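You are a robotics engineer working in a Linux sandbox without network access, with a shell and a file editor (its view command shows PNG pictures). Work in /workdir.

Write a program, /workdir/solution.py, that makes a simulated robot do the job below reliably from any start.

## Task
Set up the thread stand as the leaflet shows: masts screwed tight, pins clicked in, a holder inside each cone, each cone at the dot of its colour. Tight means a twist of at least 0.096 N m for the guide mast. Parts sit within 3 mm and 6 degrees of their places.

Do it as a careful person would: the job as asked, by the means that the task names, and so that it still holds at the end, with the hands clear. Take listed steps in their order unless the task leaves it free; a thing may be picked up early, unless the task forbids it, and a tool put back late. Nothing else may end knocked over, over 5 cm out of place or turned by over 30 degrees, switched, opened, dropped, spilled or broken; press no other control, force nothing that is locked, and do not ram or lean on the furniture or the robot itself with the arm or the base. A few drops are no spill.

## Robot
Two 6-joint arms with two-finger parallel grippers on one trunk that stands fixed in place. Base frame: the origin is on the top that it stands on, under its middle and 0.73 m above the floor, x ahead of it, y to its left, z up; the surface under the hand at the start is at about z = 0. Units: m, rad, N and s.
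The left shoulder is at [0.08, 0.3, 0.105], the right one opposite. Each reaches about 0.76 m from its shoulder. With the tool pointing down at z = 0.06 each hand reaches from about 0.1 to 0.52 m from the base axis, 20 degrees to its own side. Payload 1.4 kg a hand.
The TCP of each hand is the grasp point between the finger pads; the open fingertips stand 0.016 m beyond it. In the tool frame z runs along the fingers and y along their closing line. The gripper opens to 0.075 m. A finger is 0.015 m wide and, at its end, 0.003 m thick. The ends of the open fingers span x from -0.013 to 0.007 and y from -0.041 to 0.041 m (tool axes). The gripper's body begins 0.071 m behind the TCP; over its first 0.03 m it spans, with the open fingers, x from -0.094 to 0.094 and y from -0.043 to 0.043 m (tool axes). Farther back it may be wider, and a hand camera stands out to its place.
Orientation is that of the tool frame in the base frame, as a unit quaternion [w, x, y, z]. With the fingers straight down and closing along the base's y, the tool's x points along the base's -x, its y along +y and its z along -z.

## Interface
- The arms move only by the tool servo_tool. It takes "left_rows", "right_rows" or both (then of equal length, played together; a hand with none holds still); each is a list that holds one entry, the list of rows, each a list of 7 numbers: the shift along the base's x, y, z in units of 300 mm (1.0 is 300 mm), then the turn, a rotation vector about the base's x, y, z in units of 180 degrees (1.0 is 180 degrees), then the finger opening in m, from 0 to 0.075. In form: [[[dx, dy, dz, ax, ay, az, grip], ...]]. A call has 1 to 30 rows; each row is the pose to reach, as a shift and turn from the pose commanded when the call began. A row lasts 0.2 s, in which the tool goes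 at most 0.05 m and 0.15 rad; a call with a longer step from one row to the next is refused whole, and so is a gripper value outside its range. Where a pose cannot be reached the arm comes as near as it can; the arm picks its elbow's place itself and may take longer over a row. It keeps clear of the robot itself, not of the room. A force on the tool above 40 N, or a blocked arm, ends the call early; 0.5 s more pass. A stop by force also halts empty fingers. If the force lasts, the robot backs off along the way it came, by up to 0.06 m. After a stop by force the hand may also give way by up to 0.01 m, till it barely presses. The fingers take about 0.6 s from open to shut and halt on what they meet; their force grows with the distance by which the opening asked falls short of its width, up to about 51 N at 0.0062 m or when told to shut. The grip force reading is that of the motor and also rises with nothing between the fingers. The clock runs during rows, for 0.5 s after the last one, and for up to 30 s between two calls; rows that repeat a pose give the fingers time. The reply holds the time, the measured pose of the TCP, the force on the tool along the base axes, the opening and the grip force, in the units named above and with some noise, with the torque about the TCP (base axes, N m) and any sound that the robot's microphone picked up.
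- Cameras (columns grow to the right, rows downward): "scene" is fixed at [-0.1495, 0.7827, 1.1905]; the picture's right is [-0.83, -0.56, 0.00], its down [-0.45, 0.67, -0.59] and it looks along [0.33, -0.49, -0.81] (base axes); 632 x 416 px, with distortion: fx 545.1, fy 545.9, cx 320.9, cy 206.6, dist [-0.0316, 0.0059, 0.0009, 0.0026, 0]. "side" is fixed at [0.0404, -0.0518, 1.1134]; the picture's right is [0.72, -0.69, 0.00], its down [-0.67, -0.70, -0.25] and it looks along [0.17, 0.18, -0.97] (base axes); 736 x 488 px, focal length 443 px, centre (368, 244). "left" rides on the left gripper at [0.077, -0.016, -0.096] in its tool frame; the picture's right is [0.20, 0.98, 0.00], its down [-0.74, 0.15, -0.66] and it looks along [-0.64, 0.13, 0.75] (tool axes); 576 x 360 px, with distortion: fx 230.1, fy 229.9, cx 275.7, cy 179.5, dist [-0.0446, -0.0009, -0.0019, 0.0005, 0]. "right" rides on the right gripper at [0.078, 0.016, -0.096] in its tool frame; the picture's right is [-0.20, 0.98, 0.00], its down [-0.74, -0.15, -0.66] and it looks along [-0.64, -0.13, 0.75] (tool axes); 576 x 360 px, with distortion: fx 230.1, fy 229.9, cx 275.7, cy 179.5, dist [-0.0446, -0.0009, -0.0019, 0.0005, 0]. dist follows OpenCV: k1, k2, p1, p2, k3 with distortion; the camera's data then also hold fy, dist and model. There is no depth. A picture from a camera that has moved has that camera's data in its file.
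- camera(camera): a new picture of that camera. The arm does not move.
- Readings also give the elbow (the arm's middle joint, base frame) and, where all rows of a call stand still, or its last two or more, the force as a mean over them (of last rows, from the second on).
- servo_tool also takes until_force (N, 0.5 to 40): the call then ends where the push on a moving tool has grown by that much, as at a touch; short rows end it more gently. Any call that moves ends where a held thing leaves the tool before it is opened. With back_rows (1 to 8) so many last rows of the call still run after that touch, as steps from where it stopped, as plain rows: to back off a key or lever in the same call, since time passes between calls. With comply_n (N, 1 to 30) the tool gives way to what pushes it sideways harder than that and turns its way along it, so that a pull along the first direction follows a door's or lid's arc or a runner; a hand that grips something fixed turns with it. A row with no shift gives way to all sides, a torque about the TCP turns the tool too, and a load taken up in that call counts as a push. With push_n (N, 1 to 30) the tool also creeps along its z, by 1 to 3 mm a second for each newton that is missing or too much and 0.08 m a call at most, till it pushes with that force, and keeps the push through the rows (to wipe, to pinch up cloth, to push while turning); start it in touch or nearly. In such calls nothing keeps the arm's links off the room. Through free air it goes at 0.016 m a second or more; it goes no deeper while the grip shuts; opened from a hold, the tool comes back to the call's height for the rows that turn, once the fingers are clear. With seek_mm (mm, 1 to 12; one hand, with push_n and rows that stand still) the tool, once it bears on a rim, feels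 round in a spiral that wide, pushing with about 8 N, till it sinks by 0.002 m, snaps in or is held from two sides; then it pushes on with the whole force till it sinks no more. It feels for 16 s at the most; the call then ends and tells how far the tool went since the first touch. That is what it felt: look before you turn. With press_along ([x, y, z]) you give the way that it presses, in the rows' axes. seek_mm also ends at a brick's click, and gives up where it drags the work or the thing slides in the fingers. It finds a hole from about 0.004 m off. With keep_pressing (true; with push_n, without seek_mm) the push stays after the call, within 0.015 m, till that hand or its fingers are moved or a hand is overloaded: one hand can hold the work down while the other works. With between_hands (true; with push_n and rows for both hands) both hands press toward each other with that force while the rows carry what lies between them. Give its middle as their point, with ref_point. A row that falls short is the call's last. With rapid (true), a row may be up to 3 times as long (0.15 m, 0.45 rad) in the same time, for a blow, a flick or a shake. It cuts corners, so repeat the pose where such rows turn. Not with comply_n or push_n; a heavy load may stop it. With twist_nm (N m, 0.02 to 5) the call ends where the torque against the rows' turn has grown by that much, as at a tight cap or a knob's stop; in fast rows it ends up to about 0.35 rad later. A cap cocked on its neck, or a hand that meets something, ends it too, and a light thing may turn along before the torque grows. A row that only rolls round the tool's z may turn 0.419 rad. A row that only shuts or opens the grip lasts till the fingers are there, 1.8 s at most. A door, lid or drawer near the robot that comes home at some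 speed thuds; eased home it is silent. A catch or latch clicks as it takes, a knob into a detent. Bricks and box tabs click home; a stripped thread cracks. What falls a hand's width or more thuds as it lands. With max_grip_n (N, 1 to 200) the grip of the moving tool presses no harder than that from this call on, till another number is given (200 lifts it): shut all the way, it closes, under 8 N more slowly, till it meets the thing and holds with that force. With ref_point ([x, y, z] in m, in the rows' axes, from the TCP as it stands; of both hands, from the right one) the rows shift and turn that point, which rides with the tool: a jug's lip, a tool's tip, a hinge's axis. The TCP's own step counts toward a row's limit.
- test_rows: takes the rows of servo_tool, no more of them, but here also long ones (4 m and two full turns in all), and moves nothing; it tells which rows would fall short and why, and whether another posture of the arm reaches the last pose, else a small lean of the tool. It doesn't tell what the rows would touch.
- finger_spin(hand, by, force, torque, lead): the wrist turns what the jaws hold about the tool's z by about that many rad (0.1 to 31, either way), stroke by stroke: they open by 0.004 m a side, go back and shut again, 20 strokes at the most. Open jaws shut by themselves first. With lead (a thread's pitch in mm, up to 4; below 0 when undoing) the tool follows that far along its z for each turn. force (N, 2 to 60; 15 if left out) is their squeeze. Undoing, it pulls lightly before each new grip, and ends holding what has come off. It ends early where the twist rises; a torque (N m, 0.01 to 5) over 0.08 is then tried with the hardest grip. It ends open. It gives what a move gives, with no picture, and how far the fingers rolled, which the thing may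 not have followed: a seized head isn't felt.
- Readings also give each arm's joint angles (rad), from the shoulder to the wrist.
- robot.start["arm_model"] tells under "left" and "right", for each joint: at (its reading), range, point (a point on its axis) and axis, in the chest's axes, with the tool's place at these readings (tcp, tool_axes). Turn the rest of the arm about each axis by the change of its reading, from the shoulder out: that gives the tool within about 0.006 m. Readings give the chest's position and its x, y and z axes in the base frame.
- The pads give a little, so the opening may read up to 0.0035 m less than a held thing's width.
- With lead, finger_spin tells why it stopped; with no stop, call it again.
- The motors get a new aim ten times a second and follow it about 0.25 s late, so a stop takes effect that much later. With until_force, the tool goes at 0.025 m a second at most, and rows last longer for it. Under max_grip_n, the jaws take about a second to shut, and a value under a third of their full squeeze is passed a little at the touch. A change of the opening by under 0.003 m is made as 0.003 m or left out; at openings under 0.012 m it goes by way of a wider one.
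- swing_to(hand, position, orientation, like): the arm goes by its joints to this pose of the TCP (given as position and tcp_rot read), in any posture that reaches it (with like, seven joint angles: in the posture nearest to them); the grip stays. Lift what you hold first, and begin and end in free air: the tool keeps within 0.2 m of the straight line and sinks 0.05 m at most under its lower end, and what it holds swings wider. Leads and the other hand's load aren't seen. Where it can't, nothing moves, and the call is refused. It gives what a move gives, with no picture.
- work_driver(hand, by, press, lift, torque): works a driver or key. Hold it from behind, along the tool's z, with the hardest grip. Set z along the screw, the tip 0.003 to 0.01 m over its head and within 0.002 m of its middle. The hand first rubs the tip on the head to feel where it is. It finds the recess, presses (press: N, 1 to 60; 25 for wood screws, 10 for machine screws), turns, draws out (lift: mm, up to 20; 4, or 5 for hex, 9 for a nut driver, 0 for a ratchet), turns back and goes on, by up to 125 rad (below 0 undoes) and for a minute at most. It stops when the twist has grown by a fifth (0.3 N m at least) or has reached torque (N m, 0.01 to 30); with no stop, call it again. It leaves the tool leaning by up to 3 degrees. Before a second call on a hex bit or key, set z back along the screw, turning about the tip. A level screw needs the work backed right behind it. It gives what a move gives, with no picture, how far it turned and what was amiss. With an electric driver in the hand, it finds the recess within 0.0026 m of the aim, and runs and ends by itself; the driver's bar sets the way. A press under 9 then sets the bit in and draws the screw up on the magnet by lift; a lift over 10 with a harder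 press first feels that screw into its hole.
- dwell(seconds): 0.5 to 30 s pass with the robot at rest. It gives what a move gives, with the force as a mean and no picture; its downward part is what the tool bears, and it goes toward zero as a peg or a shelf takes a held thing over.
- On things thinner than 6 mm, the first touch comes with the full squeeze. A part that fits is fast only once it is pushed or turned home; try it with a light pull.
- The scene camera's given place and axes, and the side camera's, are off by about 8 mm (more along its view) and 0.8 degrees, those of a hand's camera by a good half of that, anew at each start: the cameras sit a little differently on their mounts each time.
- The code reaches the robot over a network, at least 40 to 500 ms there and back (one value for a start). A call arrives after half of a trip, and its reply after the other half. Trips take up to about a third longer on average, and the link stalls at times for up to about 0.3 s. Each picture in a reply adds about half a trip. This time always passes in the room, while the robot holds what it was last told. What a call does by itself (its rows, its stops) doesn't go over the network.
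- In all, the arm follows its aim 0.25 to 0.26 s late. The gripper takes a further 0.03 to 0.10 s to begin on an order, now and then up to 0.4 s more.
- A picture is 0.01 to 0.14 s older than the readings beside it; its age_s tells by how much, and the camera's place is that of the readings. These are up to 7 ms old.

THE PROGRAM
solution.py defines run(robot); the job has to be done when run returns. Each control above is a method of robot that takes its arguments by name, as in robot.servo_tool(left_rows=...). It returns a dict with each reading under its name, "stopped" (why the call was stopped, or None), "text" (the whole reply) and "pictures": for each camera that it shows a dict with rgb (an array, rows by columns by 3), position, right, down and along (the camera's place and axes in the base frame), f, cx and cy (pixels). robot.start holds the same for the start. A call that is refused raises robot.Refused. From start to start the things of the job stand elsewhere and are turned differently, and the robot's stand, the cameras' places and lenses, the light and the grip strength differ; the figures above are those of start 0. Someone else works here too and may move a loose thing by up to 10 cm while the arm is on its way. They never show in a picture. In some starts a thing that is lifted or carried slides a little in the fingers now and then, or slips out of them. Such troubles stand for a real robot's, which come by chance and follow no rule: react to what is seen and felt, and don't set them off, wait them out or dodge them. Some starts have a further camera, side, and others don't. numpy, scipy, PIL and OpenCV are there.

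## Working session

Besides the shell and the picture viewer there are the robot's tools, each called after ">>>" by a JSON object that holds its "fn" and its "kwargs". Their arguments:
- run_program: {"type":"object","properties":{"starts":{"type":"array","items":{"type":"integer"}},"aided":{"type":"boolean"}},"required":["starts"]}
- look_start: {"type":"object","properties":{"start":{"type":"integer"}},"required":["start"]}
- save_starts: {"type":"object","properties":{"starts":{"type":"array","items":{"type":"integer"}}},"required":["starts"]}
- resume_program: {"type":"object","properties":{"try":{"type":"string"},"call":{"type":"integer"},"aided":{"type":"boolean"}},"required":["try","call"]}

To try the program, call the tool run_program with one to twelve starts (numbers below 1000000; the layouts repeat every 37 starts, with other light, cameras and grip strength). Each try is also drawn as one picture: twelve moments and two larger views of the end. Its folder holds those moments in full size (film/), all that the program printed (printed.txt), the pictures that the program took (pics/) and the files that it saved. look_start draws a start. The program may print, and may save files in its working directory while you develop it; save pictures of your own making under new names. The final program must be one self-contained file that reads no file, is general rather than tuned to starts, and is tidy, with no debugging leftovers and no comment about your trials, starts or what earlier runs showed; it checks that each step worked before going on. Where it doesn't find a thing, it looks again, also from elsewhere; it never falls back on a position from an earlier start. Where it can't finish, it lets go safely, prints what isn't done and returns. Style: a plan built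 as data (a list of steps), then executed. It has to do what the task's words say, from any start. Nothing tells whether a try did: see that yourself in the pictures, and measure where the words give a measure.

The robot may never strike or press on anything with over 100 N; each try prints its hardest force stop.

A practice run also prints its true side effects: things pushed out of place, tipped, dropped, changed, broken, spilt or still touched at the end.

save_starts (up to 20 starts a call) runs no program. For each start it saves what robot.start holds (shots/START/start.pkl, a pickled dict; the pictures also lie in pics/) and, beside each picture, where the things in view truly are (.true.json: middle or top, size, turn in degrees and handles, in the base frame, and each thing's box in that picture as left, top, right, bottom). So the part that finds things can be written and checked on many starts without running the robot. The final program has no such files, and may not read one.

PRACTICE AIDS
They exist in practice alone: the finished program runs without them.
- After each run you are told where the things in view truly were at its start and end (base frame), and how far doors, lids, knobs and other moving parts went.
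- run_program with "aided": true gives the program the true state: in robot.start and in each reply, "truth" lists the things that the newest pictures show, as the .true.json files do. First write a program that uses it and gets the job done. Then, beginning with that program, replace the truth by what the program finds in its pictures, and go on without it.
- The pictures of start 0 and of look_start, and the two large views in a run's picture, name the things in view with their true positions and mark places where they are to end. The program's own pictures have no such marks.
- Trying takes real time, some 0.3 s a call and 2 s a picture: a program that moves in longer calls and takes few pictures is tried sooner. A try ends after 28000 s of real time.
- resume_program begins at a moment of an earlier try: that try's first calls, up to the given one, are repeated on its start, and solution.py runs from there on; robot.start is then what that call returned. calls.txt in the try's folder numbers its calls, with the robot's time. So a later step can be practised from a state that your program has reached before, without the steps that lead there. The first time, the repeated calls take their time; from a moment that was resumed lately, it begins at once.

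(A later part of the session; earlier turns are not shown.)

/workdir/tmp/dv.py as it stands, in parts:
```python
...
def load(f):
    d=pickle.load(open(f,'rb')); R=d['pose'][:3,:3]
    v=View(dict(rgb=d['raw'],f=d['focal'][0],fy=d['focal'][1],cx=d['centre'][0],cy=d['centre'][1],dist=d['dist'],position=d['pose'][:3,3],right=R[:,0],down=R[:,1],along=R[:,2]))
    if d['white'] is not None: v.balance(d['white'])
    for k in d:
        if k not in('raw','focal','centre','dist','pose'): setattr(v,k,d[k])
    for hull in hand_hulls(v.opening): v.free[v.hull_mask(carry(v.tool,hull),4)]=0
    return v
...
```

```bash
cd /workdir && cat src/d_model.py
```

```text
# ---------------------------------------------------------------- the plate, the mat and the hand
# The plate's frame lies in the middle of its top, x toward the studs. The mat's lies in its middle.

MAT_TOP, MAT_HALF = 0.009, np.array([0.165, 0.44])
MAT_GRID, GRID_START = 0.05, 0.4253
PLATE_TOP, PLATE_HALF = 0.027, np.array([0.06, 0.18])
STATIONS = np.arange(-2, 3) * 0.068
DOTS = np.array([[-0.04885, y, 0.0002] for y in STATIONS])
HOLES = np.array([[-0.0119, y, -0.00015] for y in STATIONS])
DOT_RADIUS, HOLE_RADIUS = 0.00665, 0.00407
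STUDS = np.array([[0.045, y, 0] for y in (-0.15, 0.15)])
OPEN = 0.075

# A finger in the tool's frame, y counted from its pad: level z, front x, back x, thickness.
FINGER = np.array([[16, 5, -7, 3], [0, 5, -25, 7], [-20, 5, -42, 13], [-40, 5, -68, 25], [-50, 5, -95, 32],
                   [-66, 5, -95, 32]]) * MM
# The outline of a fingertip as the hand's camera sees it, from the pad's back to the outer side.
FINGERTIP = np.array([[-15.2, 0.1, 4], [-5.2, 0.1, 14.7], [4.4, 0.3, 15.1], [5.6, 2.5, 15.2], [5.7, 5.2, 0]]) * MM


@dataclass
class Marks:
    """Points on the lines of a body, with the lines' direction and the way across them."""
    points: np.ndarray
    along: np.ndarray
    across: np.ndarray

    def __add__(self, other):
        return Marks(np.r_[self.points, other.points], np.r_[self.along, other.along],
                     np.r_[self.across, other.across])

    def where(self, keep):
        return Marks(self.points[keep], self.along[keep], self.across[keep])

    def at(self, pose):
        return Marks(carry(pose, self.points), self.along @ pose[:3, :3].T, self.across @ pose[:3, :3].T)


def join(marks):
    first, *rest = marks
    return sum(rest, first)


def line_marks(start, end, across, pitch, trim=0.0):
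    start, end = np.asarray(start, float), np.asarray(end, float)
    along, size = unit(end - start), length(end - start)
    count = max(1, int((size - 2 * trim) / pitch))
    places = trim + (np.arange(count) + 0.5) * (size - 2 * trim) / count
    return Marks(start + places[:, None] * along, np.tile(along, (count, 1)), np.tile(across, (count, 1)))


def ring_marks(middles, radius, count=16):
    """Circles, the way across pointing inward."""
    ring = circle(count)
    return join(Marks(middle + radius * ring, np.cross(Z, ring), -ring) for middle in middles)


def rectangle_marks(half, pitch, z=0.0):
    """A rectangle's sides, the way across pointing outward."""
    corners = np.array([[1, -1, 0], [1, 1, 0], [-1, 1, 0], [-1, -1, 0]]) * np.r_[half, 0] + z * Z
    return join(line_marks(a, b, unit(np.cross(b - a, Z)), pitch, 3 * MM)
                for a, b in zip(corners, np.roll(corners, -1, 0)))


def box_corners(low, high):
    return lattice(*zip(low, high))


PLATE_PRINT = ring_marks(DOTS, DOT_RADIUS)
PLATE_BORES = ring_marks(HOLES, HOLE_RADIUS)
PLATE_OUTLINE = rectangle_marks(PLATE_HALF, 5 * MM)
MAT_LINES = join([line_marks([x, -0.43, 0], [x, 0.43, 0], X, 0.01) for x in span(0.15, MAT_GRID)]
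                 + [line_marks([-0.15, y, 0], [0.15, y, 0], Y, 0.01) for y in np.arange(18) * MAT_GRID - GRID_START])


def fingertip_marks(opening):
    marks = []
    for side in (1, -1):
        outline = (FINGERTIP + Y * opening / 2) * [1, side, 1]
        inward = np.array([Y * side, Y * side, -Z, -Y * side])
        marks += [line_marks(a, b, way, 1.5 * MM, 0.8 * MM) for a, b, way in zip(outline, outline[1:], inward)]
    return join(marks)


def hand_hulls(opening):
    """Convex pieces that make up what the hand's own camera sees of the hand."""
    pieces = [box_corners([-0.095, -0.062, -0.088], [0.014, 0.062, -0.054])]
    for side, pair in itertools.product((1, -1), zip(FINGER, FINGER[1:])):
        pieces.append(np.concatenate([box_corners([back, opening / 2, z], [front, opening / 2 + thick, z])
                                      for z, front, back, thick in pair]) * [1, side, 1])
    return pieces


def level_pose(x, y, yaw, z):
    return moved(turn(2, yaw), np.stack(np.broadcast_arrays(x, y, z), -1))


def within(pose, half, points, margin=0.0):
    """Whether points lie over the rectangle with this pose and half size."""
    return (abs(carry(inverse(pose), points)[..., :2]) < half + margin).all(-1)


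# ---------------------------------------------------------------- where the hands truly are

@dataclass
class Stance:
    """An arm as read: joint angles, the way each joint last moved, the load and the opening."""
    q: np.ndarray
    heading: np.ndarray
    load: float = 0.0
    opening: float = OPEN


# What makes an arm's readings wrong: usual value and spread, joint by joint.
ARM_ERRORS = {
    "offset": (0, 0.025),
    "sag": (np.array([0, 1, 0.7, 10, 14, 14]) * 1e-3, np.array([0.1, 0.6, 1, 5, 8, 8]) * 1e-3),
    "slack": (np.array([-2.5, -1, -0.4, -0.8, -1.6, -1.8]) * 1e-3, 0.8e-3),
    "local": (0, np.array([0.9, 0.6, 0.6, 1, 1.2, 1.5]) * 1e-3),
    "mount": (0, np.array([0.005] * 3 + [0.008] * 3)),
}
LOCAL_RANGE = 0.3


class Locator:
    """One Kalman filter for the poses of mat, plate and robot and for the errors of both arms."""

    def __init__(self, mounts):
        self.mounts = mounts
        blocks = {"mat": (np.zeros(3), 0.1), "plate": (np.zeros(3), 0.1),
                  "stand": (np.zeros(3), np.array([0.003, 0.015, 0.015]))}
        blocks.update({(hand, name): (np.zeros(6) + usual, spread)
                       for hand in HANDS for name, (usual, spread) in ARM_ERRORS.items()})
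        ends = np.cumsum([len(usual) for usual, _ in blocks.values()])
        self.at = {key: slice(end - len(blocks[key][0]), end) for key, end in zip(blocks, ends)}
        self.state = np.concatenate([usual for usual, _ in blocks.values()])
        self.cover = np.diag(np.concatenate([0 * usual + spread for usual, spread in blocks.values()]) ** 2)
        self.known = set()
        self.last_seen = {hand: np.zeros(6) for hand in HANDS}

    def __getitem__(self, key):
        return self.state[self.at[key]]

    @property
    def mat(self):
        return level_pose(*self["mat"], MAT_TOP)

    @property
    def plate(self):
        return level_pose(*self["plate"], PLATE_TOP)

    @property
    def stand(self):
        """The robot's base frame, which is not quite level."""
        return nudge(np.eye(4), np.r_[0, 0, self["stand"], 0])

    def floor(self, points):
        """The level of what lies under points."""
        return np.where(within(self.plate, PLATE_HALF, points), PLATE_TOP,
                        np.where(within(self.mat, MAT_HALF, points), MAT_TOP, 0.0))

    def restart(self, body, place):
        """Forget what was known of the mat's or the plate's pose and begin again from place."""
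        at = self.at[body]
        self.state[at] = place
        self.cover[at], self.cover[:, at] = 0, 0
        self.loosen(body, 0.05, 0.2)
        self.known.add(body)

    def remember(self):
        return self.state.copy(), self.cover.copy(), set(self.known)

    def recall(self, memory):
        self.state, self.cover, self.known = (part.copy() for part in memory)

    def loosen(self, body, shift, angle):
        self.cover[self.at[body], self.at[body]] += np.diag([shift, shift, angle]) ** 2

    def nearness(self, hand, q):
        return np.exp(-length(q - self.last_seen[hand]) / LOCAL_RANGE)[..., None]

    def causes(self, hand, stance):
        """The factor that goes with each kind of joint error."""
        return {"offset": np.ones(6), "sag": weight_torques(hand, stance.q, stance.load), "slack": stance.heading,
                "local": self.nearness(hand, stance.q) * np.ones(6)}

    def joint_error(self, hand, stance):
        return sum(factor * self[hand, name] for name, factor in self.causes(hand, stance).items())

    def true_joints(self, hand, stance):
        return stance.q + self.joint_error(hand, stance)

    def mount(self, hand):
        return nudge(self.mounts[hand], self[hand, "mount"])

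    def camera(self, hand, stance):
        return self.stand @ forward(hand, self.true_joints(hand, stance)) @ self.mount(hand)

    def arrive(self, hand, q):
        """Let the error that belongs to one posture fade on the way to another."""
        at, keep = self.at[hand, "local"], 0.95 * self.nearness(hand, q)
        self.state[at] *= keep
        self.cover[at] *= keep
        self.cover[:, at] *= keep
        self.cover[at, at] += np.diag((1 - keep ** 2) * ARM_ERRORS["local"][1] ** 2)
        self.last_seen[hand] = q

    def levers(self, hand, stance):
        """How the state moves the camera against each body: a twist about the camera per element."""
        frames = self.stand @ links(hand, self.true_joints(hand, stance))
        eye = (frames[6] @ self.mount(hand))[:3, 3]
        levers = {"hand": np.zeros((6, len(self.state)))}
        levers["hand"][:, self.at[hand, "mount"]] = np.kron(np.eye(2), frames[6, :3, :3])
        for body in ("mat", "plate"):
            lever = levers[body] = levers["hand"].copy()
            for name, factor in self.causes(hand, stance).items():
                lever[:, self.at[hand, name]] = joint_twists(frames, eye) * factor
            lever[:, self.at["stand"]] = np.c_[np.r_[Z, 0 * Z], np.r_[np.cross(X, eye), X], np.r_[np.cross(Y, eye), Y]]
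            swing = np.cross(Z, eye - np.r_[self[body][:2], 0])
            lever[:, self.at[body]] = -np.c_[np.r_[X, 0 * X], np.r_[Y, 0 * Y], np.r_[swing, Z]]
        return levers

    def fit(self, view, hand, stance, measure, reaches):
        """Correct the state by what measure(reach) finds in the picture.

        It yields a body, points of it, their normals in the picture, the offsets in pixels
        at which they are found, and the spread of those.
        """
        before = self.state.copy()
        for reach in reaches:
            view.pose = self.camera(hand, stance)
            levers = self.levers(hand, stance)
            slopes, misses, spreads = [np.zeros((0, len(before)))], [[]], [[]]
            for body, points, normals, offsets, spread in measure(reach):
                pull = view.gradient(points, normals)
                slopes.append(-np.c_[pull, np.cross(points - view.eye, pull)] @ levers[body])
                misses.append(offsets)
                spreads.append(np.full(len(points), spread))
            slope, miss, spread = np.concatenate(slopes), np.concatenate(misses), np.concatenate(spreads)
            total = miss + slope @ (self.state - before)
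            for scale in (0.5, 0.25, 0.15):
                weight = 1 / (1 + (miss / (scale * reach)) ** 2) ** 2 / spread ** 2
                cover = np.linalg.solve(np.eye(len(before)) + self.cover @ (slope.T * weight) @ slope, self.cover)
                self.state = before + cover @ (slope.T @ (weight * total))
                miss = total - slope @ (self.state - before)
        self.cover = (cover + cover.T) / 2
        view.pose = self.camera(hand, stance)

    def plate_edges(self, view, reach):
        outline = PLATE_OUTLINE.at(self.plate)
        marks = (PLATE_PRINT + PLATE_BORES).at(self.plate) + outline.where(
            dot(view.eye - outline.points, outline.across) < 0)
        pixels, normals = view.across(marks.points, marks.along, marks.across)
        offsets, steps = find_edges(view.whiteness, pixels, normals, reach)
        bright = sample(view.whiteness, pixels + (offsets[:, None] - 2) * normals)
        seen = view.sees(pixels) & (length(marks.points - view.eye) < 0.45)
        good = seen & (steps > 0.12 * bright) & (bright > 0.45)
        view.plate_seen, view.plate_met = seen.sum(), (good & (abs(offsets) < 1)).sum()
        return "plate", marks.points[good], normals[good], offsets[good], 1.0

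    def mat_lines(self, view, reach):
        marks = MAT_LINES.at(self.mat)
        sight = view.eye + (marks.points - view.eye) * (PLATE_TOP - view.eye[2]) / (MAT_TOP - view.eye[2])
        hidden = within(self.plate, PLATE_HALF, sight, 4 * MM) | within(self.plate, PLATE_HALF, marks.points, 4 * MM)
        marks = marks.where(~hidden & view.sees(view.project(marks.points)) & (length(marks.points - view.eye) < 0.38))
        pixels, normals = view.across(marks.points, marks.along, marks.across)
        offsets, heights = find_ridges(view.light, pixels, normals, reach)
        tint = profiles(view.rgb, pixels, normals, 4, smear=3) + 1e-3
        good = (heights > 0.04) & (heights < 0.45) & mat_coloured(tint).all(1)
        view.mat_seen, view.mat_met = mat_coloured(tint).all(1).sum(), (good & (abs(offsets) < 1)).sum()
        return "mat", marks.points[good], normals[good], offsets[good], 1.5

    def fingertips(self, view, hand, stance, reach):
        marks = fingertip_marks(stance.opening).at(view.pose @ inverse(self.mount(hand)))
        pixels, normals = view.across(marks.points, marks.along, marks.across)
        offsets, steps = find_edges(view.whiteness, pixels, normals, reach)
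        behind = view.on_level(pixels - 4 * normals, PLATE_TOP)
        bright = sample(view.whiteness, pixels + (offsets[:, None] - 2.5) * normals)
        good = within(self.plate, PLATE_HALF, behind, -4 * MM) & (steps > 0.15 * bright)
        return "hand", marks.points[good], normals[good], offsets[good], 1.5


def mat_coloured(rgb):
    red, green, blue = np.moveaxis(np.log(rgb), -1, 0)
    return (red - green > 0.06) & (red - green < 0.45) & (abs(green - blue - 0.02) < 0.2) & (green < -0.35)


def spots_on_white(view):
    """Round dark or coloured spots on a bright ground: their pixels and colours against that ground."""
    ground = cv2.morphologyEx(view.whiteness, cv2.MORPH_CLOSE, cv2.getStructuringElement(cv2.MORPH_ELLIPSE, (41, 41)))
    dark = (view.whiteness < 0.62 * ground) & (ground > 0.5)
    count, labels, stats, middles = cv2.connectedComponentsWithStats(dark.astype(np.uint8))
    pixels, tints = [], []
    for label in range(1, count):
        left, top, width, height, area = stats[label]
        if not 8 <= area <= 1500 or not view.sees(middles[label]):
            continue
        rows, columns = np.nonzero(labels[top:top + height, left:left + width] == label)
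        small, large = np.linalg.eigvalsh(np.cov(columns, rows) + np.eye(2) / 12)
        if area < 0.9 * 4 * np.pi * np.sqrt(small * large) or large > 9 * small:
            continue
        around = middles[label] + circle(16)[:, :2] * (np.array([width, height]) * 0.6 + 3)
        pixels.append(middles[label])
        tints.append(np.log(sample(view.rgb, middles[label]) / np.median(sample(view.rgb, around) + 1e-3, 0)))
    return np.reshape(pixels, (-1, 2)), np.reshape(tints, (-1, 3))


def chroma(log_rgb):
    """A colour without its brightness, as a complex number: its angle is the hue."""
    return log_rgb @ np.exp(2j * np.pi * np.arange(3) / 3)


def match_plate(view, hues):
    """Find the plate's dots and holes anywhere in a picture.

    Gives the plate's place, the points that were found, their pixels and the hues of the
    dots, or None. While hues is None all five dots have to show.
    """
    pixels, tints = spots_on_white(view)
    colours = chroma(tints)
    spots = view.on_level(pixels, PLATE_TOP)[:, :2] @ [1, 1j]
    points = np.r_[DOTS, HOLES]
    model = points[:, :2] @ [1, 1j]
    alike = (abs(colours) > 0.35)[None] == (np.arange(10) < 5)[:, None]
    if hues is not None:
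        alike[:5] &= abs(np.angle(colours[None] / hues[:, None])) < 0.45
    best, most = None, 0
    for (i, a), (j, b) in itertools.combinations(np.argwhere(alike[:5]), 2):
        scale = (spots[b] - spots[a]) / (model[j] - model[i]) if i != j else 0
        if not 0.85 < abs(scale) < 1.18:
            continue
        gaps = np.where(alike, abs((spots[a] + scale * (model - model[i]))[:, None] - spots), 1)
        found = gaps.min(1) < 0.013
        score = np.sum(1 - gaps.min(1)[found] / 0.03)
        if score > most and (found[:5].all() and found[5:].sum() > 2 if hues is None else found.sum() > 2):
            middle, which = spots[a] - scale * model[i], gaps.argmin(1)
            place = [middle.real, middle.imag, np.angle(scale)]
            best, most = (place, points[found], pixels[which[found]], colours[which[:5]]), score
    return best


def match_grid(view, plate):
    """The place of the mat that fits the lines in a picture best, up to whole squares."""
    ridge = cv2.GaussianBlur(view.light, (0, 0), 0.8) - cv2.GaussianBlur(view.light, (0, 0), 2.5)
    on_mat = mat_coloured(cv2.blur(view.rgb, (3, 3))) & (view.free > 0)
    rows, columns = np.nonzero(cv2.erode(on_mat.astype(np.uint8), np.ones((7, 7), np.uint8)))
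    points = view.on_level(np.c_[np.r_[columns, 0], np.r_[rows, 0]], MAT_TOP)[:-1]
    keep = (length(points - view.eye) < 0.35) & ~within(plate, PLATE_HALF, points, 0.02)
    weights = np.clip(ridge[rows, columns][keep], -0.05, 0.05)
    places = (points[keep, :2] - plate[:2, 3]) @ [1, 1j]

    def best_phase(values):
        bins = (values / MAT_GRID * 25 % 25).astype(int) % 25
        votes = np.bincount(bins, weights, 25) / np.sqrt(np.bincount(bins, minlength=25) + 20)
        return votes.max(), (votes.argmax() + 0.5) * MAT_GRID / 25

    fits = [(*best_phase(turned.real), *best_phase(turned.imag), yaw)
            for yaw in span(0.5, 0.006) for turned in [places * np.exp(-1j * yaw)]]
    _, x, _, y, yaw = max(fits, key=lambda fit: fit[0] + fit[2])
    return np.r_[plate[:2, 3] + carry(turn(2, yaw), [x, y + GRID_START % MAT_GRID, 0])[:2], yaw]


class Eyes:
    """Takes in the pictures of the hands' cameras and keeps the locator true."""

    def __init__(self, mounts):
        self.locator = Locator(mounts)
        self.hues = None
        self.whites = {}

    def take_in(self, view, hand, stance, held=()):
        """Give the view its true pose. held: hulls of what the hand holds, in the tool's frame."""
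        locator = self.locator
        locator.arrive(hand, stance.q)
        locator.loosen("plate", 0.1 * MM, 0.0005)
        view.hand, view.pose = hand, locator.camera(hand, stance)
        view.plate_seen = view.plate_met = view.mat_seen = view.mat_met = 0
        tool = view.pose @ inverse(locator.mount(hand))
        for hull in (*hand_hulls(stance.opening), *held):
            view.free[view.hull_mask(carry(tool, hull), 4 if hand in self.whites else 14)] = 0
        if hand not in self.whites:
            if not self.find_plate(view, hand, stance):
                return
            pixels = view.project(carry(locator.plate, lattice(span(0.05, 0.005), span(0.17, 0.005), [0])))
            colours = sample(view.raw, pixels[view.sees(pixels)])
            self.whites[hand] = np.median(colours[colours.sum(1) > np.median(colours.sum(1))], 0)
        view.balance(self.whites[hand])

        def measure(reach, plate=True):
            if plate:
                yield locator.plate_edges(view, reach)
            if "mat" in locator.known:
                yield locator.mat_lines(view, reach)
            if not held and stance.opening > 0.06:
                yield locator.fingertips(view, hand, stance, max(reach * 1.5, 3))

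        before, reaches = locator.remember(), (7, 5, 3, 2.5)
        if "mat" not in locator.known:
            locator.restart("mat", match_grid(view, locator.plate))
            locator.fit(view, hand, stance, measure, reaches)
            if view.mat_met < max(40, 0.5 * view.mat_seen):
                locator.recall(before)
                locator.fit(view, hand, stance, measure, reaches)
            return
        locator.fit(view, hand, stance, measure, reaches)
        if view.plate_seen > 40 and view.plate_met < 0.3 * view.plate_seen:
            locator.recall(before)
            locator.fit(view, hand, stance, lambda reach: measure(reach, plate=False), reaches)
            self.find_plate(view, hand, stance)

    def find_plate(self, view, hand, stance):
        """Look for the plate all over the picture and fit to it."""
        locator = self.locator
        match = match_plate(view, self.hues)
        if match is None:
            return False
        place, points, pixels, colours = match
        before = locator.remember()
        if "plate" not in locator.known or hand in self.whites:
            locator.restart("plate", place)

        def spots(reach):
            for normal in np.eye(2):
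                true = carry(locator.plate, points)
                yield "plate", true, np.tile(normal, (len(true), 1)), (pixels - view.project(true)) @ normal, 3.0

        locator.fit(view, hand, stance, spots, (200, 50, 20))
        locator.fit(view, hand, stance, lambda reach: [locator.plate_edges(view, reach)], (5, 3))
        if view.plate_met < 0.4 * view.plate_seen:
            locator.recall(before)
            view.pose = locator.camera(hand, stance)
            return False
        if self.hues is None:
            self.hues = colours / abs(colours)
        return True
```

```bash
cd /workdir && cat src/g_arm.py tmp/exp_head.py tmp/e3.py tmp/dv.py build.sh
```

```text
# ---------------------------------------------------------------- moving an arm

FRICTION_LAG = np.array([5, 14, 13, 10, 9, 11]) * 1e-3
ROW_SHIFT, ROW_TURN = 0.045, 0.14


def read_pose(reply, hand):
    w, *xyz = reply[hand + "_tcp_rot"]
    return frame(reply[hand + "_position"], Rotation.from_quat([*xyz, w]).as_matrix())


def blend(start, end, parts):
    """Poses at these parts of the straight way from start to end."""
    return nudge(start, twist(start, end) * np.asarray(parts)[:, None])


class Arm:
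    """One arm, moved in terms of where its hand truly is."""

    def __init__(self, robot, hand, eyes):
        self.robot, self.hand, self.eyes, self.locator = robot, hand, eyes, eyes.locator
        self.stance = Stance(posture(hand, read_pose(robot.start, hand)), np.zeros(6))
        self.aim, self.aim_known = self.stance.q, False
        self.lag = FRICTION_LAG.copy()
        self.grip = OPEN
        self.read(robot.start)

    @property
    def joints(self):
        return self.locator.true_joints(self.hand, self.stance)

    @property
    def tool(self):
        return self.tool_at(self.joints)

    def tool_at(self, joints):
        return self.locator.stand @ forward(self.hand, joints)

    def solve(self, tools):
        return posture(self.hand, inverse(self.locator.stand) @ tools)

    def room(self, joints):
        """How far postures are from the limits, both truly and as the motors count."""
        stance = Stance(joints, np.zeros(6), self.stance.load)
        return np.minimum(joint_room(joints), joint_room(joints - self.locator.joint_error(self.hand, stance)))

    def read(self, reply):
        self.reply = reply
        q = posture(self.hand, read_pose(reply, self.hand))
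        pull = (self.aim if self.aim_known else 2 * q - self.stance.q) - q
        self.stance.heading = np.where(abs(pull) > 0.003, np.sign(pull), self.stance.heading)
        self.stance.q, self.stance.opening = q, reply[self.hand + "_grip_width"]
        if not self.aim_known:
            self.aim = q + self.lag * self.stance.heading
        return reply

    def send(self, aims, grip=None, **options):
        """Command these joint angles as rows, as many calls as it takes."""
        self.grip = self.grip if grip is None else float(np.clip(grip, 0, OPEN))
        poses = [forward(self.hand, self.aim)]
        for pose in forward(self.hand, aims):
            step = twist(poses[-1], pose)
            count = int(max(length(step[:3]) / ROW_SHIFT, length(step[3:]) / ROW_TURN)) + 1
            poses.extend(blend(poses[-1], pose, np.arange(1, count + 1) / count))
        for first in range(0, len(poses) - 1, 30):
            part = np.array(poses[first + 1:first + 31])
            rows = np.c_[twist(poses[first], part) / ([0.3] * 3 + [np.pi] * 3), np.full(len(part), self.grip)]
            try:
                reply = self.robot.servo_tool(**{self.hand + "_rows": [rows.tolist()]}, **options)
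            except self.robot.Refused as refusal:
                raise Trouble(f"the {self.hand} arm refused a move: {refusal}") from None
            self.aim = posture(self.hand, part[-1])
            short = bool(reply["stopped"]) or "out of reach" in reply["text"]
            if short or {"push_n", "comply_n"} & set(options):
                self.aim_known = False
            self.read(reply)
            if short:
                break
        return self.reply

    def hold(self, rows, grip=None, **options):
        return self.send(np.tile(self.aim, (rows, 1)), grip, **options)

    def anchor(self):
        """Command the present pose outright, so that it is known what later rows start from."""
        if self.aim_known:
            return
        pose = forward(self.hand, self.aim)
        *xyz, w = Rotation.from_matrix(pose[:3, :3]).as_quat().tolist()
        try:
            reply = self.robot.swing_to(hand=self.hand, position=pose[:3, 3].tolist(), orientation=[w, *xyz],
                                        like=list(self.reply[self.hand + "_joint angles"]))
        except self.robot.Refused:
            return
        self.aim_known = not reply["stopped"]
        self.read(reply)

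    def follow(self, path, rest=0, grip=None, **options):
        """Go through true postures, a row each, leading every joint by the lag that friction gives it."""
        here, heading = self.joints, self.stance.heading
        lead, aims = self.aim - self.stance.q, []
        for joints in path:
            going = abs(joints - here) > 0.0015
            way = np.where(going, np.sign(joints - here), heading)
            lead = np.where(going, way * self.lag, lead)
            here, heading = np.where(going, joints, here), way
            stance = Stance(joints - self.locator.joint_error(self.hand, self.stance), heading, self.stance.load)
            aims.append(joints - self.locator.joint_error(self.hand, stance) + lead)
        aims = np.clip(aims + aims[-1:] * rest, LOWEST, HIGHEST)
        start = self.stance.q
        reply = self.send(aims, grip, **options)
        if self.aim_known and not options:
            behind = (self.aim - self.stance.q) * heading
            telling = (abs(self.stance.q - start) > 0.02) & (behind > 0) & (behind < 3 * FRICTION_LAG)
            self.lag += 0.15 * telling * (behind - self.lag)
        return reply

    def glide(self, goal, pace=0.012, **options):
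        """Take the hand straight to a pose, by pace metres a row."""
        step = twist(self.tool, goal)
        count = int(max(length(step[:3]) / pace, length(step[3:]) / 0.08)) + 1
        path = self.solve(blend(self.tool, goal, np.arange(1, count + 1) / count))
        if joint_room(path).min() < -0.1:
            raise Trouble(f"the {self.hand} hand cannot reach that far")
        return self.follow(path, **options)

    def miss(self, goal, point):
        """By how much a point of the hand is off its goal; a tilt counts as 3 cm a radian."""
        shift = (carry(self.tool, point) - carry(goal, point)) * [1, 1, 0.4]
        return np.hypot(length(shift), 0.03 * length(twist(self.tool, goal)[3:]))

    def settle(self, goal, tolerance, point=np.zeros(3), tries=6):
        """Nudge the joints until a point of the hand is within tolerance of its place at goal."""
        for _ in range(tries):
            if self.miss(goal, point) < tolerance:
                break
            frames = self.locator.stand @ links(self.hand, self.joints)
            levers = joint_twists(frames, carry(frames[6], point)) * np.c_[[1, 1, 0.4, 0.03, 0.03, 0.03]]
            wanted = levers @ (self.solve(goal) - self.joints)
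            options = []
            for chosen in itertools.product((0, 1), repeat=6):
                step = np.linalg.lstsq(np.r_[levers * chosen, 0.01 * np.eye(6)], np.r_[wanted, np.zeros(6)], rcond=None)[0]
                jerk = length(levers.T) * chosen * np.where(step * self.stance.heading > 0, 0.002, 0.003)
                if any(chosen):
                    options.append((length(levers @ step - wanted) ** 2 + jerk @ jerk, step.tolist()))
            step = np.array(min(options)[1])
            behind = (self.aim - self.stance.q) * np.sign(step)
            lead = np.where(behind > 0.6 * self.lag, behind, self.lag) * np.sign(step)
            self.send([np.where(abs(step) > 1e-4, self.stance.q + step + lead, self.aim)])
        return self.miss(goal, point)

    def look(self, held=()):
        view = View(self.robot.camera(camera=self.hand)["pictures"][self.hand])
        self.eyes.take_in(view, self.hand, self.stance, held)
        return view


import pickle,time
np.set_printoptions(precision=1,suppress=True,linewidth=200)
rad=np.radians
class Exp:
    def __init__(s,robot,load=None):
        s.robot=robot; st=robot.start
        if load:
            d=pickle.load(open(load,'rb')); s.eyes=Eyes(d['mounts']); s.eyes.locator.__dict__.update(d['loc']); s.eyes.hues=d['hues']; s.eyes.whites=d['whites']; s.d=d
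        else: s.eyes=Eyes({h:inverse(read_pose(st,h))@View(st['pictures'][h]).pose for h in HANDS}); s.d={}
        s.lo=s.eyes.locator; s.arm={h:Arm(robot,h,s.eyes) for h in HANDS}
        if load:
            for h,a in s.arm.items():
                a.__dict__.update(d['arm'][h]); a.stance=Stance(**d['stance'][h])
    def save(s,name,**kw):
        s.d.update(kw); s.d.update(mounts=s.lo.mounts,loc=s.lo.__dict__,hues=s.eyes.hues,whites=s.eyes.whites,arm={h:{k:getattr(a,k) for k in('aim','aim_known','lag','grip')} for h,a in s.arm.items()},stance={h:a.stance.__dict__ for h,a in s.arm.items()})
        pickle.dump(s.d,open(name,'wb')); print('saved',name,'t',max(a.reply['t'] for a in s.arm.values()))
    def go(s,h,T,**kw):
        a=s.arm[h]; q=a.solve(T); q0=a.joints
        if a.room(q)<0: print('UNREACHABLE',h,T[:3,3]*1000,q*57.3); return
        n=int(max(abs(q-q0).max()/.07,length(T[:3,3]-a.tool[:3,3])/.03))+2; f=np.linspace(0,1,n+1)[1:]
        r=a.follow(q0+(q-q0)*(f*f*(3-2*f)*.5+f*.5)[:,None],**kw); s.rep(h,None); return r
    def rep(s,h,tag):
        a=s.arm[h]; r=a.reply; extra=[l for l in r['text'].split('\n') if not l.startswith(('t:','left_','right_','chest')) and 'joints allow' not in l]
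        if tag or extra or r['stopped']: print(tag,'t',r['t'],'p',a.tool[:3,3]*1000,'F',r[h+'_ft_force'],'M',r[h+'_moment'],'g',r[h+'_grip_width'],r[h+'_grasp_force'],r['stopped'],extra)
    def calib(s):
        for h,a in s.arm.items():
            a.anchor(); p=a.tool[:3,3]+[-.05,0,.07]; a.glide(leaning_tool(h,p,.3),.02)
        for h in ('right','left'):
            sg=HANDS[h]; a=s.arm[h]
            for p,l,y in (([.32,.04*sg+.03,.2],.42,.7),([.3,.0*sg+.05,.2],.4,1.2),([.31,.06*sg+.04,.2],.35,.2),([.33,.02*sg+.04,.19],.4,-.3),([.28,.07*sg+.04,.17],.2,.9),([.29,.04*sg+.04,.1],.1,.8)):
                s.go(h,leaning_tool(h,np.array(p),l,y*sg)); v=a.look(); print(h,v.plate_met,v.plate_seen,v.mat_met,v.mat_seen)
            a.glide(moved(a.tool,Z*.05)); s.go(h,leaning_tool(h,np.array([.33,.3*sg,.2]),.35))
        print(s.lo['plate']*1000,s.lo['mat']*1000,s.lo['stand']*1000)
    def P(s,x,y,z): return moved(s.lo.plate,0)[:3,:3]@[x,y,0]+np.r_[s.lo.plate[:2,3],z]
    def grasp(s,h,pts,place=None,leans=(0,5,10,15,20,25,30,35,40),yaws=range(-40,41,10),m=.03):
        for l in leans:
            for y in sorted(yaws,key=abs):
                away=pts[0]-arm_root(h); R=turn(2,np.arctan2(away[1],away[0])+rad(y))@turn(1,-rad(l))@turn(1,np.pi)
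                if s.arm[h].room(s.arm[h].solve(moved(R,np.array(pts)))).min()>m: return l,y,R
    def truth(s,v=None,names=None):
        r=s.robot.camera(camera='side')
        for t in r.get('truth',{}).get('things',[]) if isinstance(r.get('truth'),dict) else r.get('truth',[]):
            if names and any(n in t['name'] for n in names): print('  T',t['name'],t['centre'],t.get('tilt'),t.get('yaw'),t.get('foot_top_z'))
VIEWS=[]
_look=Arm.look
def look(s,*a,**k):
    v=_look(s,*a,**k); lo=s.locator
    pickle.dump(dict(raw=v.raw.astype(np.uint8),focal=v.focal,centre=v.centre,dist=v.dist,pose=v.pose,tool=v.pose@inverse(lo.mount(s.hand)),hand=s.hand,plate=lo.plate,mat=lo.mat,white=s.eyes.whites.get(s.hand),opening=s.stance.opening,t=s.reply['t']),open(f'v{len(VIEWS):03d}.pkl','wb')); VIEWS.append(1); return v
Arm.look=look
def run(robot):
    x=Exp(robot,'/workdir/tmp/s_mast.pkl'); h='right'; a=x.arm[h]; inh=x.d['inh']; T=x.d['T']; st=x.P(.045,-.15,.041); f=inh[:3,3]
    held=[carry(inh,box_corners([-.01,-.01,0],[.01,.01,.15]))]
    foot=lambda: (carry(a.tool,f)-st)*1000
    b=x.arm['left']; x.go('left',leaning_tool('left',np.array([.27,.06,.16]),.25,0)); x.go('left',leaning_tool('left',np.array([.27,-.0,.1]),.3,0)); b.look(); a.look(held)
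    G=moved(T,-Z*.004); a.glide(G,.002); a.settle(G,.001,f); x.rep(h,f'{foot()}'); b.look(); a.look(held)
    n=0
    r=a.hold(3,push_n=6,seek_mm=4,press_along=[0,0,-1]); x.rep(h,f'seek {foot()}'); b.look(); a.look(held)
    x.save('/workdir/tmp/s_seek.pkl')
import sys,pickle,glob,time; sys.path.insert(0,'/workdir/tmp')
from lib import *
np.set_printoptions(precision=1,suppress=True,linewidth=200)
def load(f):
    d=pickle.load(open(f,'rb')); R=d['pose'][:3,:3]
    v=View(dict(rgb=d['raw'],f=d['focal'][0],fy=d['focal'][1],cx=d['centre'][0],cy=d['centre'][1],dist=d['dist'],position=d['pose'][:3,3],right=R[:,0],down=R[:,1],along=R[:,2]))
    if d['white'] is not None: v.balance(d['white'])
    for k in d:
        if k not in('raw','focal','centre','dist','pose'): setattr(v,k,d[k])
    for hull in hand_hulls(v.opening): v.free[v.hull_mask(carry(v.tool,hull),4)]=0
    return v
def views(run): return [load(f) for f in sorted(glob.glob(f'/workdir/runs/{run}*/v*.pkl'))]
def crop(v,centre,w,h,sc,pts=(),gamma=.8,cols=((0,255,0),(0,0,255),(255,128,0),(0,255,255))):
    c=v.project(np.array(centre)) if len(centre)==3 else np.array(centre,float); o=c-[w/2,h/2]
    M=np.array([[sc,0,-o[0]*sc],[0,sc,-o[1]*sc]],float); im=cv2.warpAffine(np.ascontiguousarray((255*(v.raw[...,::-1]/255)**gamma).astype(np.uint8)),M,(int(w*sc),int(h*sc)),flags=cv2.INTER_CUBIC)
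    for P,col in zip(pts,itertools.cycle(cols)):
        if len(P):
            for u in (v.project(np.array(P))-o)*sc: cv2.circle(im,(int(round(u[0]*8)),int(round(u[1]*8))),8,col,-1,cv2.LINE_AA,3)
    return im
def sheet(ims,cols,out='/workdir/tmp/m.png'):
    h=max(i.shape[0] for i in ims); w=max(i.shape[1] for i in ims); ims=[cv2.copyMakeBorder(i,0,h-i.shape[0]+2,0,w-i.shape[1]+2,0) for i in ims]
    while len(ims)%cols: ims.append(ims[0]*0)
    cv2.imwrite(out,np.vstack([np.hstack(ims[i:i+cols]) for i in range(0,len(ims),cols)]))
def rings(T,rz,n=24): return carry(T,np.concatenate([circle(n)*r+Z*z for r,z in rz]))
#!/bin/bash
# usage: build.sh [extra dev file]
cd /workdir; cat src/[a-z]_*.py > tmp/lib.py; cat tmp/lib.py "$@" | sed -e :a -e '/^\n*$/{$d;N;ba' -e '}' > solution.py
```

View /workdir/start0/pics/000_side.png

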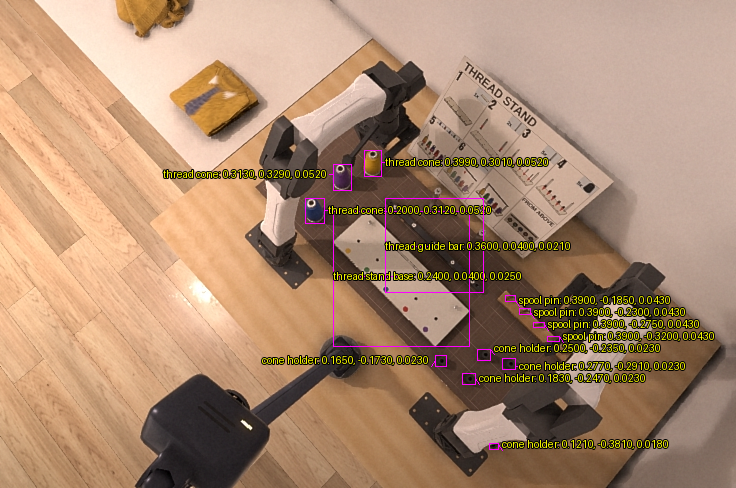

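```bash
cd /workdir && cat tmp/e1.py tmp/e2.py tmp/t6.py; ls runs/008_start12 runs/009_start12 runs/010_start12 runs/011_start12; python3 -c "
import json
d=json.load(open('shots/12/pics/000_side.true.json'))
print(type(d), d.keys() if isinstance(d,dict) else '')
for t in (d['things'] if isinstance(d,dict) else d): print(t)
" 
```

```text
def run(robot):
    x=Exp(robot); x.calib(); x.save('/workdir/tmp/s_cal.pkl'); h='right'; a=x.arm[h]
    m=x.P(.185,-.07,.009); s=.115; g=m+Z*s
    l,y,R=x.grasp(h,[g,g+Z*.05]); print(l,y); G=moved(R,g)
    x.go(h,moved(G,-G[:3,2]*.06+Z*.02),grip=.04); a.look(); a.glide(G); print('miss',a.settle(G,.001)*1000); a.look(); x.rep(h,'at')
    a.hold(2,0.); x.rep(h,'shut'); inh=inverse(a.tool)@frame(m); print(inh[:3,3]*1000); held=[carry(inh,box_corners([-.01,-.01,0],[.01,.01,.15]))]
    a.look(held); a.glide(moved(a.tool,Z*.047)); x.rep(h,'lift'); a.look(held)
    st=x.P(.045,-.15,.041); away=st-arm_root(h); y0=np.arctan2(R[1,0],R[0,0]); y1=np.arctan2(away[1],away[0])-np.pi
    T=moved(turn(2,y1-y0),st+Z*.008)@inverse(inh); x.go(h,T); a.look(held); print('miss',a.settle(T,.001,inh[:3,3])*1000); a.look(held); print('miss',a.settle(T,.001,inh[:3,3])*1000)
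    print('foot',(carry(a.tool,inh[:3,3])-st)*1000); x.save('/workdir/tmp/s_mast.pkl',inh=inh,T=T)
    for k in range(10):
        a.glide(moved(T,-Z*.003*(k+1))); x.rep(h,f'down {(carry(a.tool,inh[:3,3])-st)*1000}')
        if a.reply[h+'_ft_force'][2]>8: break
    a.look(held)
def run(robot):
    x=Exp(robot,'/workdir/tmp/s_cal.pkl'); h='right'; a=x.arm[h]; log=[]
    def rec(tag): log.append((tag,a.aim.copy(),a.stance.q.copy(),np.r_[a.reply[h+'_ft_force'],a.reply[h+'_moment']],a.tool))
    K=np.array([80,80,80,10,10,5.])
    for lean,yaw in ((0,0),(0,1.4),(.45,0)):
        p=x.P(.02,-.08,.027+.016); T=leaning_tool(h,p,lean,yaw)
        x.go(h,moved(T,Z*.03),grip=0.); a.anchor(); a.glide(moved(T,Z*.003),.006); a.look(); a.glide(moved(T,-Z*.002),.002); x.rep(h,f'touch {lean} {yaw}'); rec('t')
        a0=a.aim.copy(); F=a.locator.stand@links(h,a.joints); J=joint_twists(F,carry(F[6],[0,0,.015])); T0=a.tool
        for f in (5,10,15,20,25,30,15,0):
            a.send([a0+J.T@[0,0,-f,0,0,0]/K]*3); rec(f); x.rep(h,f'ff {f} {twist(T0,a.tool)*1000}')
        a.look()
        a.glide(moved(T,Z*.004),.004); T0=a.tool
        if yaw==0:
            a.hold(25,push_n=15,press_along=[0,0,-1]); x.rep(h,f'push_n {twist(T0,a.tool)*1000}')
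            a.hold(2); x.rep(h,f'after {twist(T0,a.tool)*1000}')
        a.glide(moved(T,Z*.03)); x.rep(h,'up')
    pickle.dump(log,open('/workdir/tmp/k.pkl','wb'))
from t1 import *
import lib
mg=lib.match_grid; n=[0]; ims=[]
def spy(view,plate):
    r=mg(view,plate); ridge = cv2.GaussianBlur(view.light, (0, 0), 0.7) - cv2.medianBlur(view.light, 5)
    inner = cv2.erode((mat_coloured(view.rgb) & (view.free > 0)).astype(np.uint8), np.ones((7, 7), np.uint8))
    print(r,plate); ims.append(np.hstack([view.rgb[...,::-1],np.repeat((np.clip(ridge*2500,0,255)*inner+30*inner)[...,None],3,2)])); return r
lib.match_grid=spy
replay('004_start49',49,0); replay('004_start13',49,0); cv2.imwrite('/workdir/tmp/m.png',np.vstack(ims).clip(0,255).astype(np.uint8))
runs/008_start12:
calls.txt
film
film.png
pics
printed.txt
solution.py

runs/009_start12:
calls.txt
film
film.png
pics
printed.txt
solution.py

runs/010_start12:
calls.txt
film
film.png
pics
printed.txt
solution.py

runs/011_start12:
calls.txt
film
film.png
pics
printed.txt
solution.py
v000.pkl
v001.pkl
v002.pkl
v003.pkl
v004.pkl
v005.pkl
<class 'dict'> dict_keys(['time_s', 'things'])
{'name': 'thread stand base', 'centre': [0.29, 0.04, 0.025], 'size': [0.36, 0.12, 0.032], 'yaw': -90.0, 'tilt': 0, 'foot_top_z': [0.009, 0.041], 'box': [243, 163, 402, 320]}
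{'name': 'cone holder', 'centre': [0.117, -0.201, 0.014], 'size': [0.026, 0.026, 0.028], 'yaw': -143.0, 'tilt': 0, 'foot_top_z': [0.0, 0.028], 'box': [319, 122, 331, 139]}
{'name': 'thread cone', 'centre': [0.396, 0.262, 0.052], 'size': [0.048, 0.048, 0.085], 'yaw': -15.0, 'tilt': 0, 'foot_top_z': [0.009, 0.094], 'box': [323, 357, 331, 366]}
{'name': 'cone holder', 'centre': [0.226, -0.25, 0.023], 'size': [0.026, 0.026, 0.028], 'yaw': -1.0, 'tilt': 0, 'foot_top_z': [0.009, 0.037], 'box': [264, 126, 277, 143]}
{'name': 'thread cone', 'centre': [0.291, 0.422, 0.052], 'size': [0.048, 0.048, 0.085], 'yaw': 86.0, 'tilt': 0, 'foot_top_z': [0.009, 0.094], 'box': [436, 366, 469, 411]}
{'name': 'cone holder', 'centre': [0.133, -0.389, 0.014], 'size': [0.026, 0.026, 0.028], 'yaw': 141.0, 'tilt': 0, 'foot_top_z': [0.0, 0.028], 'box': [271, 81, 282, 97]}
{'name': 'thread cone', 'centre': [0.269, 0.325, 0.052], 'size': [0.048, 0.048, 0.085], 'yaw': -27.0, 'tilt': 0, 'foot_top_z': [0.009, 0.094], 'box': [408, 311, 437, 356]}
{'name': 'cone holder', 'centre': [0.322, -0.217, 0.023], 'size': [0.026, 0.026, 0.028], 'yaw': -171.0, 'tilt': 0, 'foot_top_z': [0.009, 0.037], 'box': [231, 153, 245, 171]}
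{'name': 'thread cone', 'centre': [0.417, 0.428, 0.052], 'size': [0.048, 0.048, 0.085], 'yaw': -114.0, 'tilt': 0, 'foot_top_z': [0.009, 0.094], 'box': [372, 419, 404, 465]}
{'name': 'cone holder', 'centre': [0.308, -0.31, 0.023], 'size': [0.026, 0.026, 0.028], 'yaw': -3.0, 'tilt': 0, 'foot_top_z': [0.009, 0.037], 'box': [217, 126, 231, 143]}
{'name': 'thread cone', 'centre': [0.35, 0.355, 0.052], 'size': [0.048, 0.048, 0.085], 'yaw': -90.0, 'tilt': 0, 'foot_top_z': [0.009, 0.094], 'box': [379, 353, 410, 399]}
{'name': 'thread guide bar', 'centre': [0.41, 0.04, 0.021], 'size': [0.33, 0.016, 0.008], 'yaw': -90.0, 'tilt': 0, 'foot_top_z': [0.017, 0.025], 'box': [216, 205, 267, 280]}
{'name': 'spool pin', 'centre': [0.44, -0.185, 0.043], 'size': [0.008, 0.008, 0.068], 'yaw': -90.0, 'tilt': 0, 'foot_top_z': [0.009, 0.077], 'box': [183, 176, 194, 199]}
{'name': 'spool pin', 'centre': [0.44, -0.23, 0.043], 'size': [0.008, 0.008, 0.068], 'yaw': -90.0, 'tilt': 0, 'foot_top_z': [0.009, 0.077], 'box': [173, 162, 185, 185]}
{'name': 'spool pin', 'centre': [0.44, -0.275, 0.043], 'size': [0.008, 0.008, 0.068], 'yaw': -90.0, 'tilt': 0, 'foot_top_z': [0.009, 0.077], 'box': [164, 149, 175, 172]}
{'name': 'spool pin', 'centre': [0.44, -0.32, 0.043], 'size': [0.008, 0.008, 0.068], 'yaw': -90.0, 'tilt': 0, 'foot_top_z': [0.009, 0.077], 'box': [155, 136, 166, 159]}
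```

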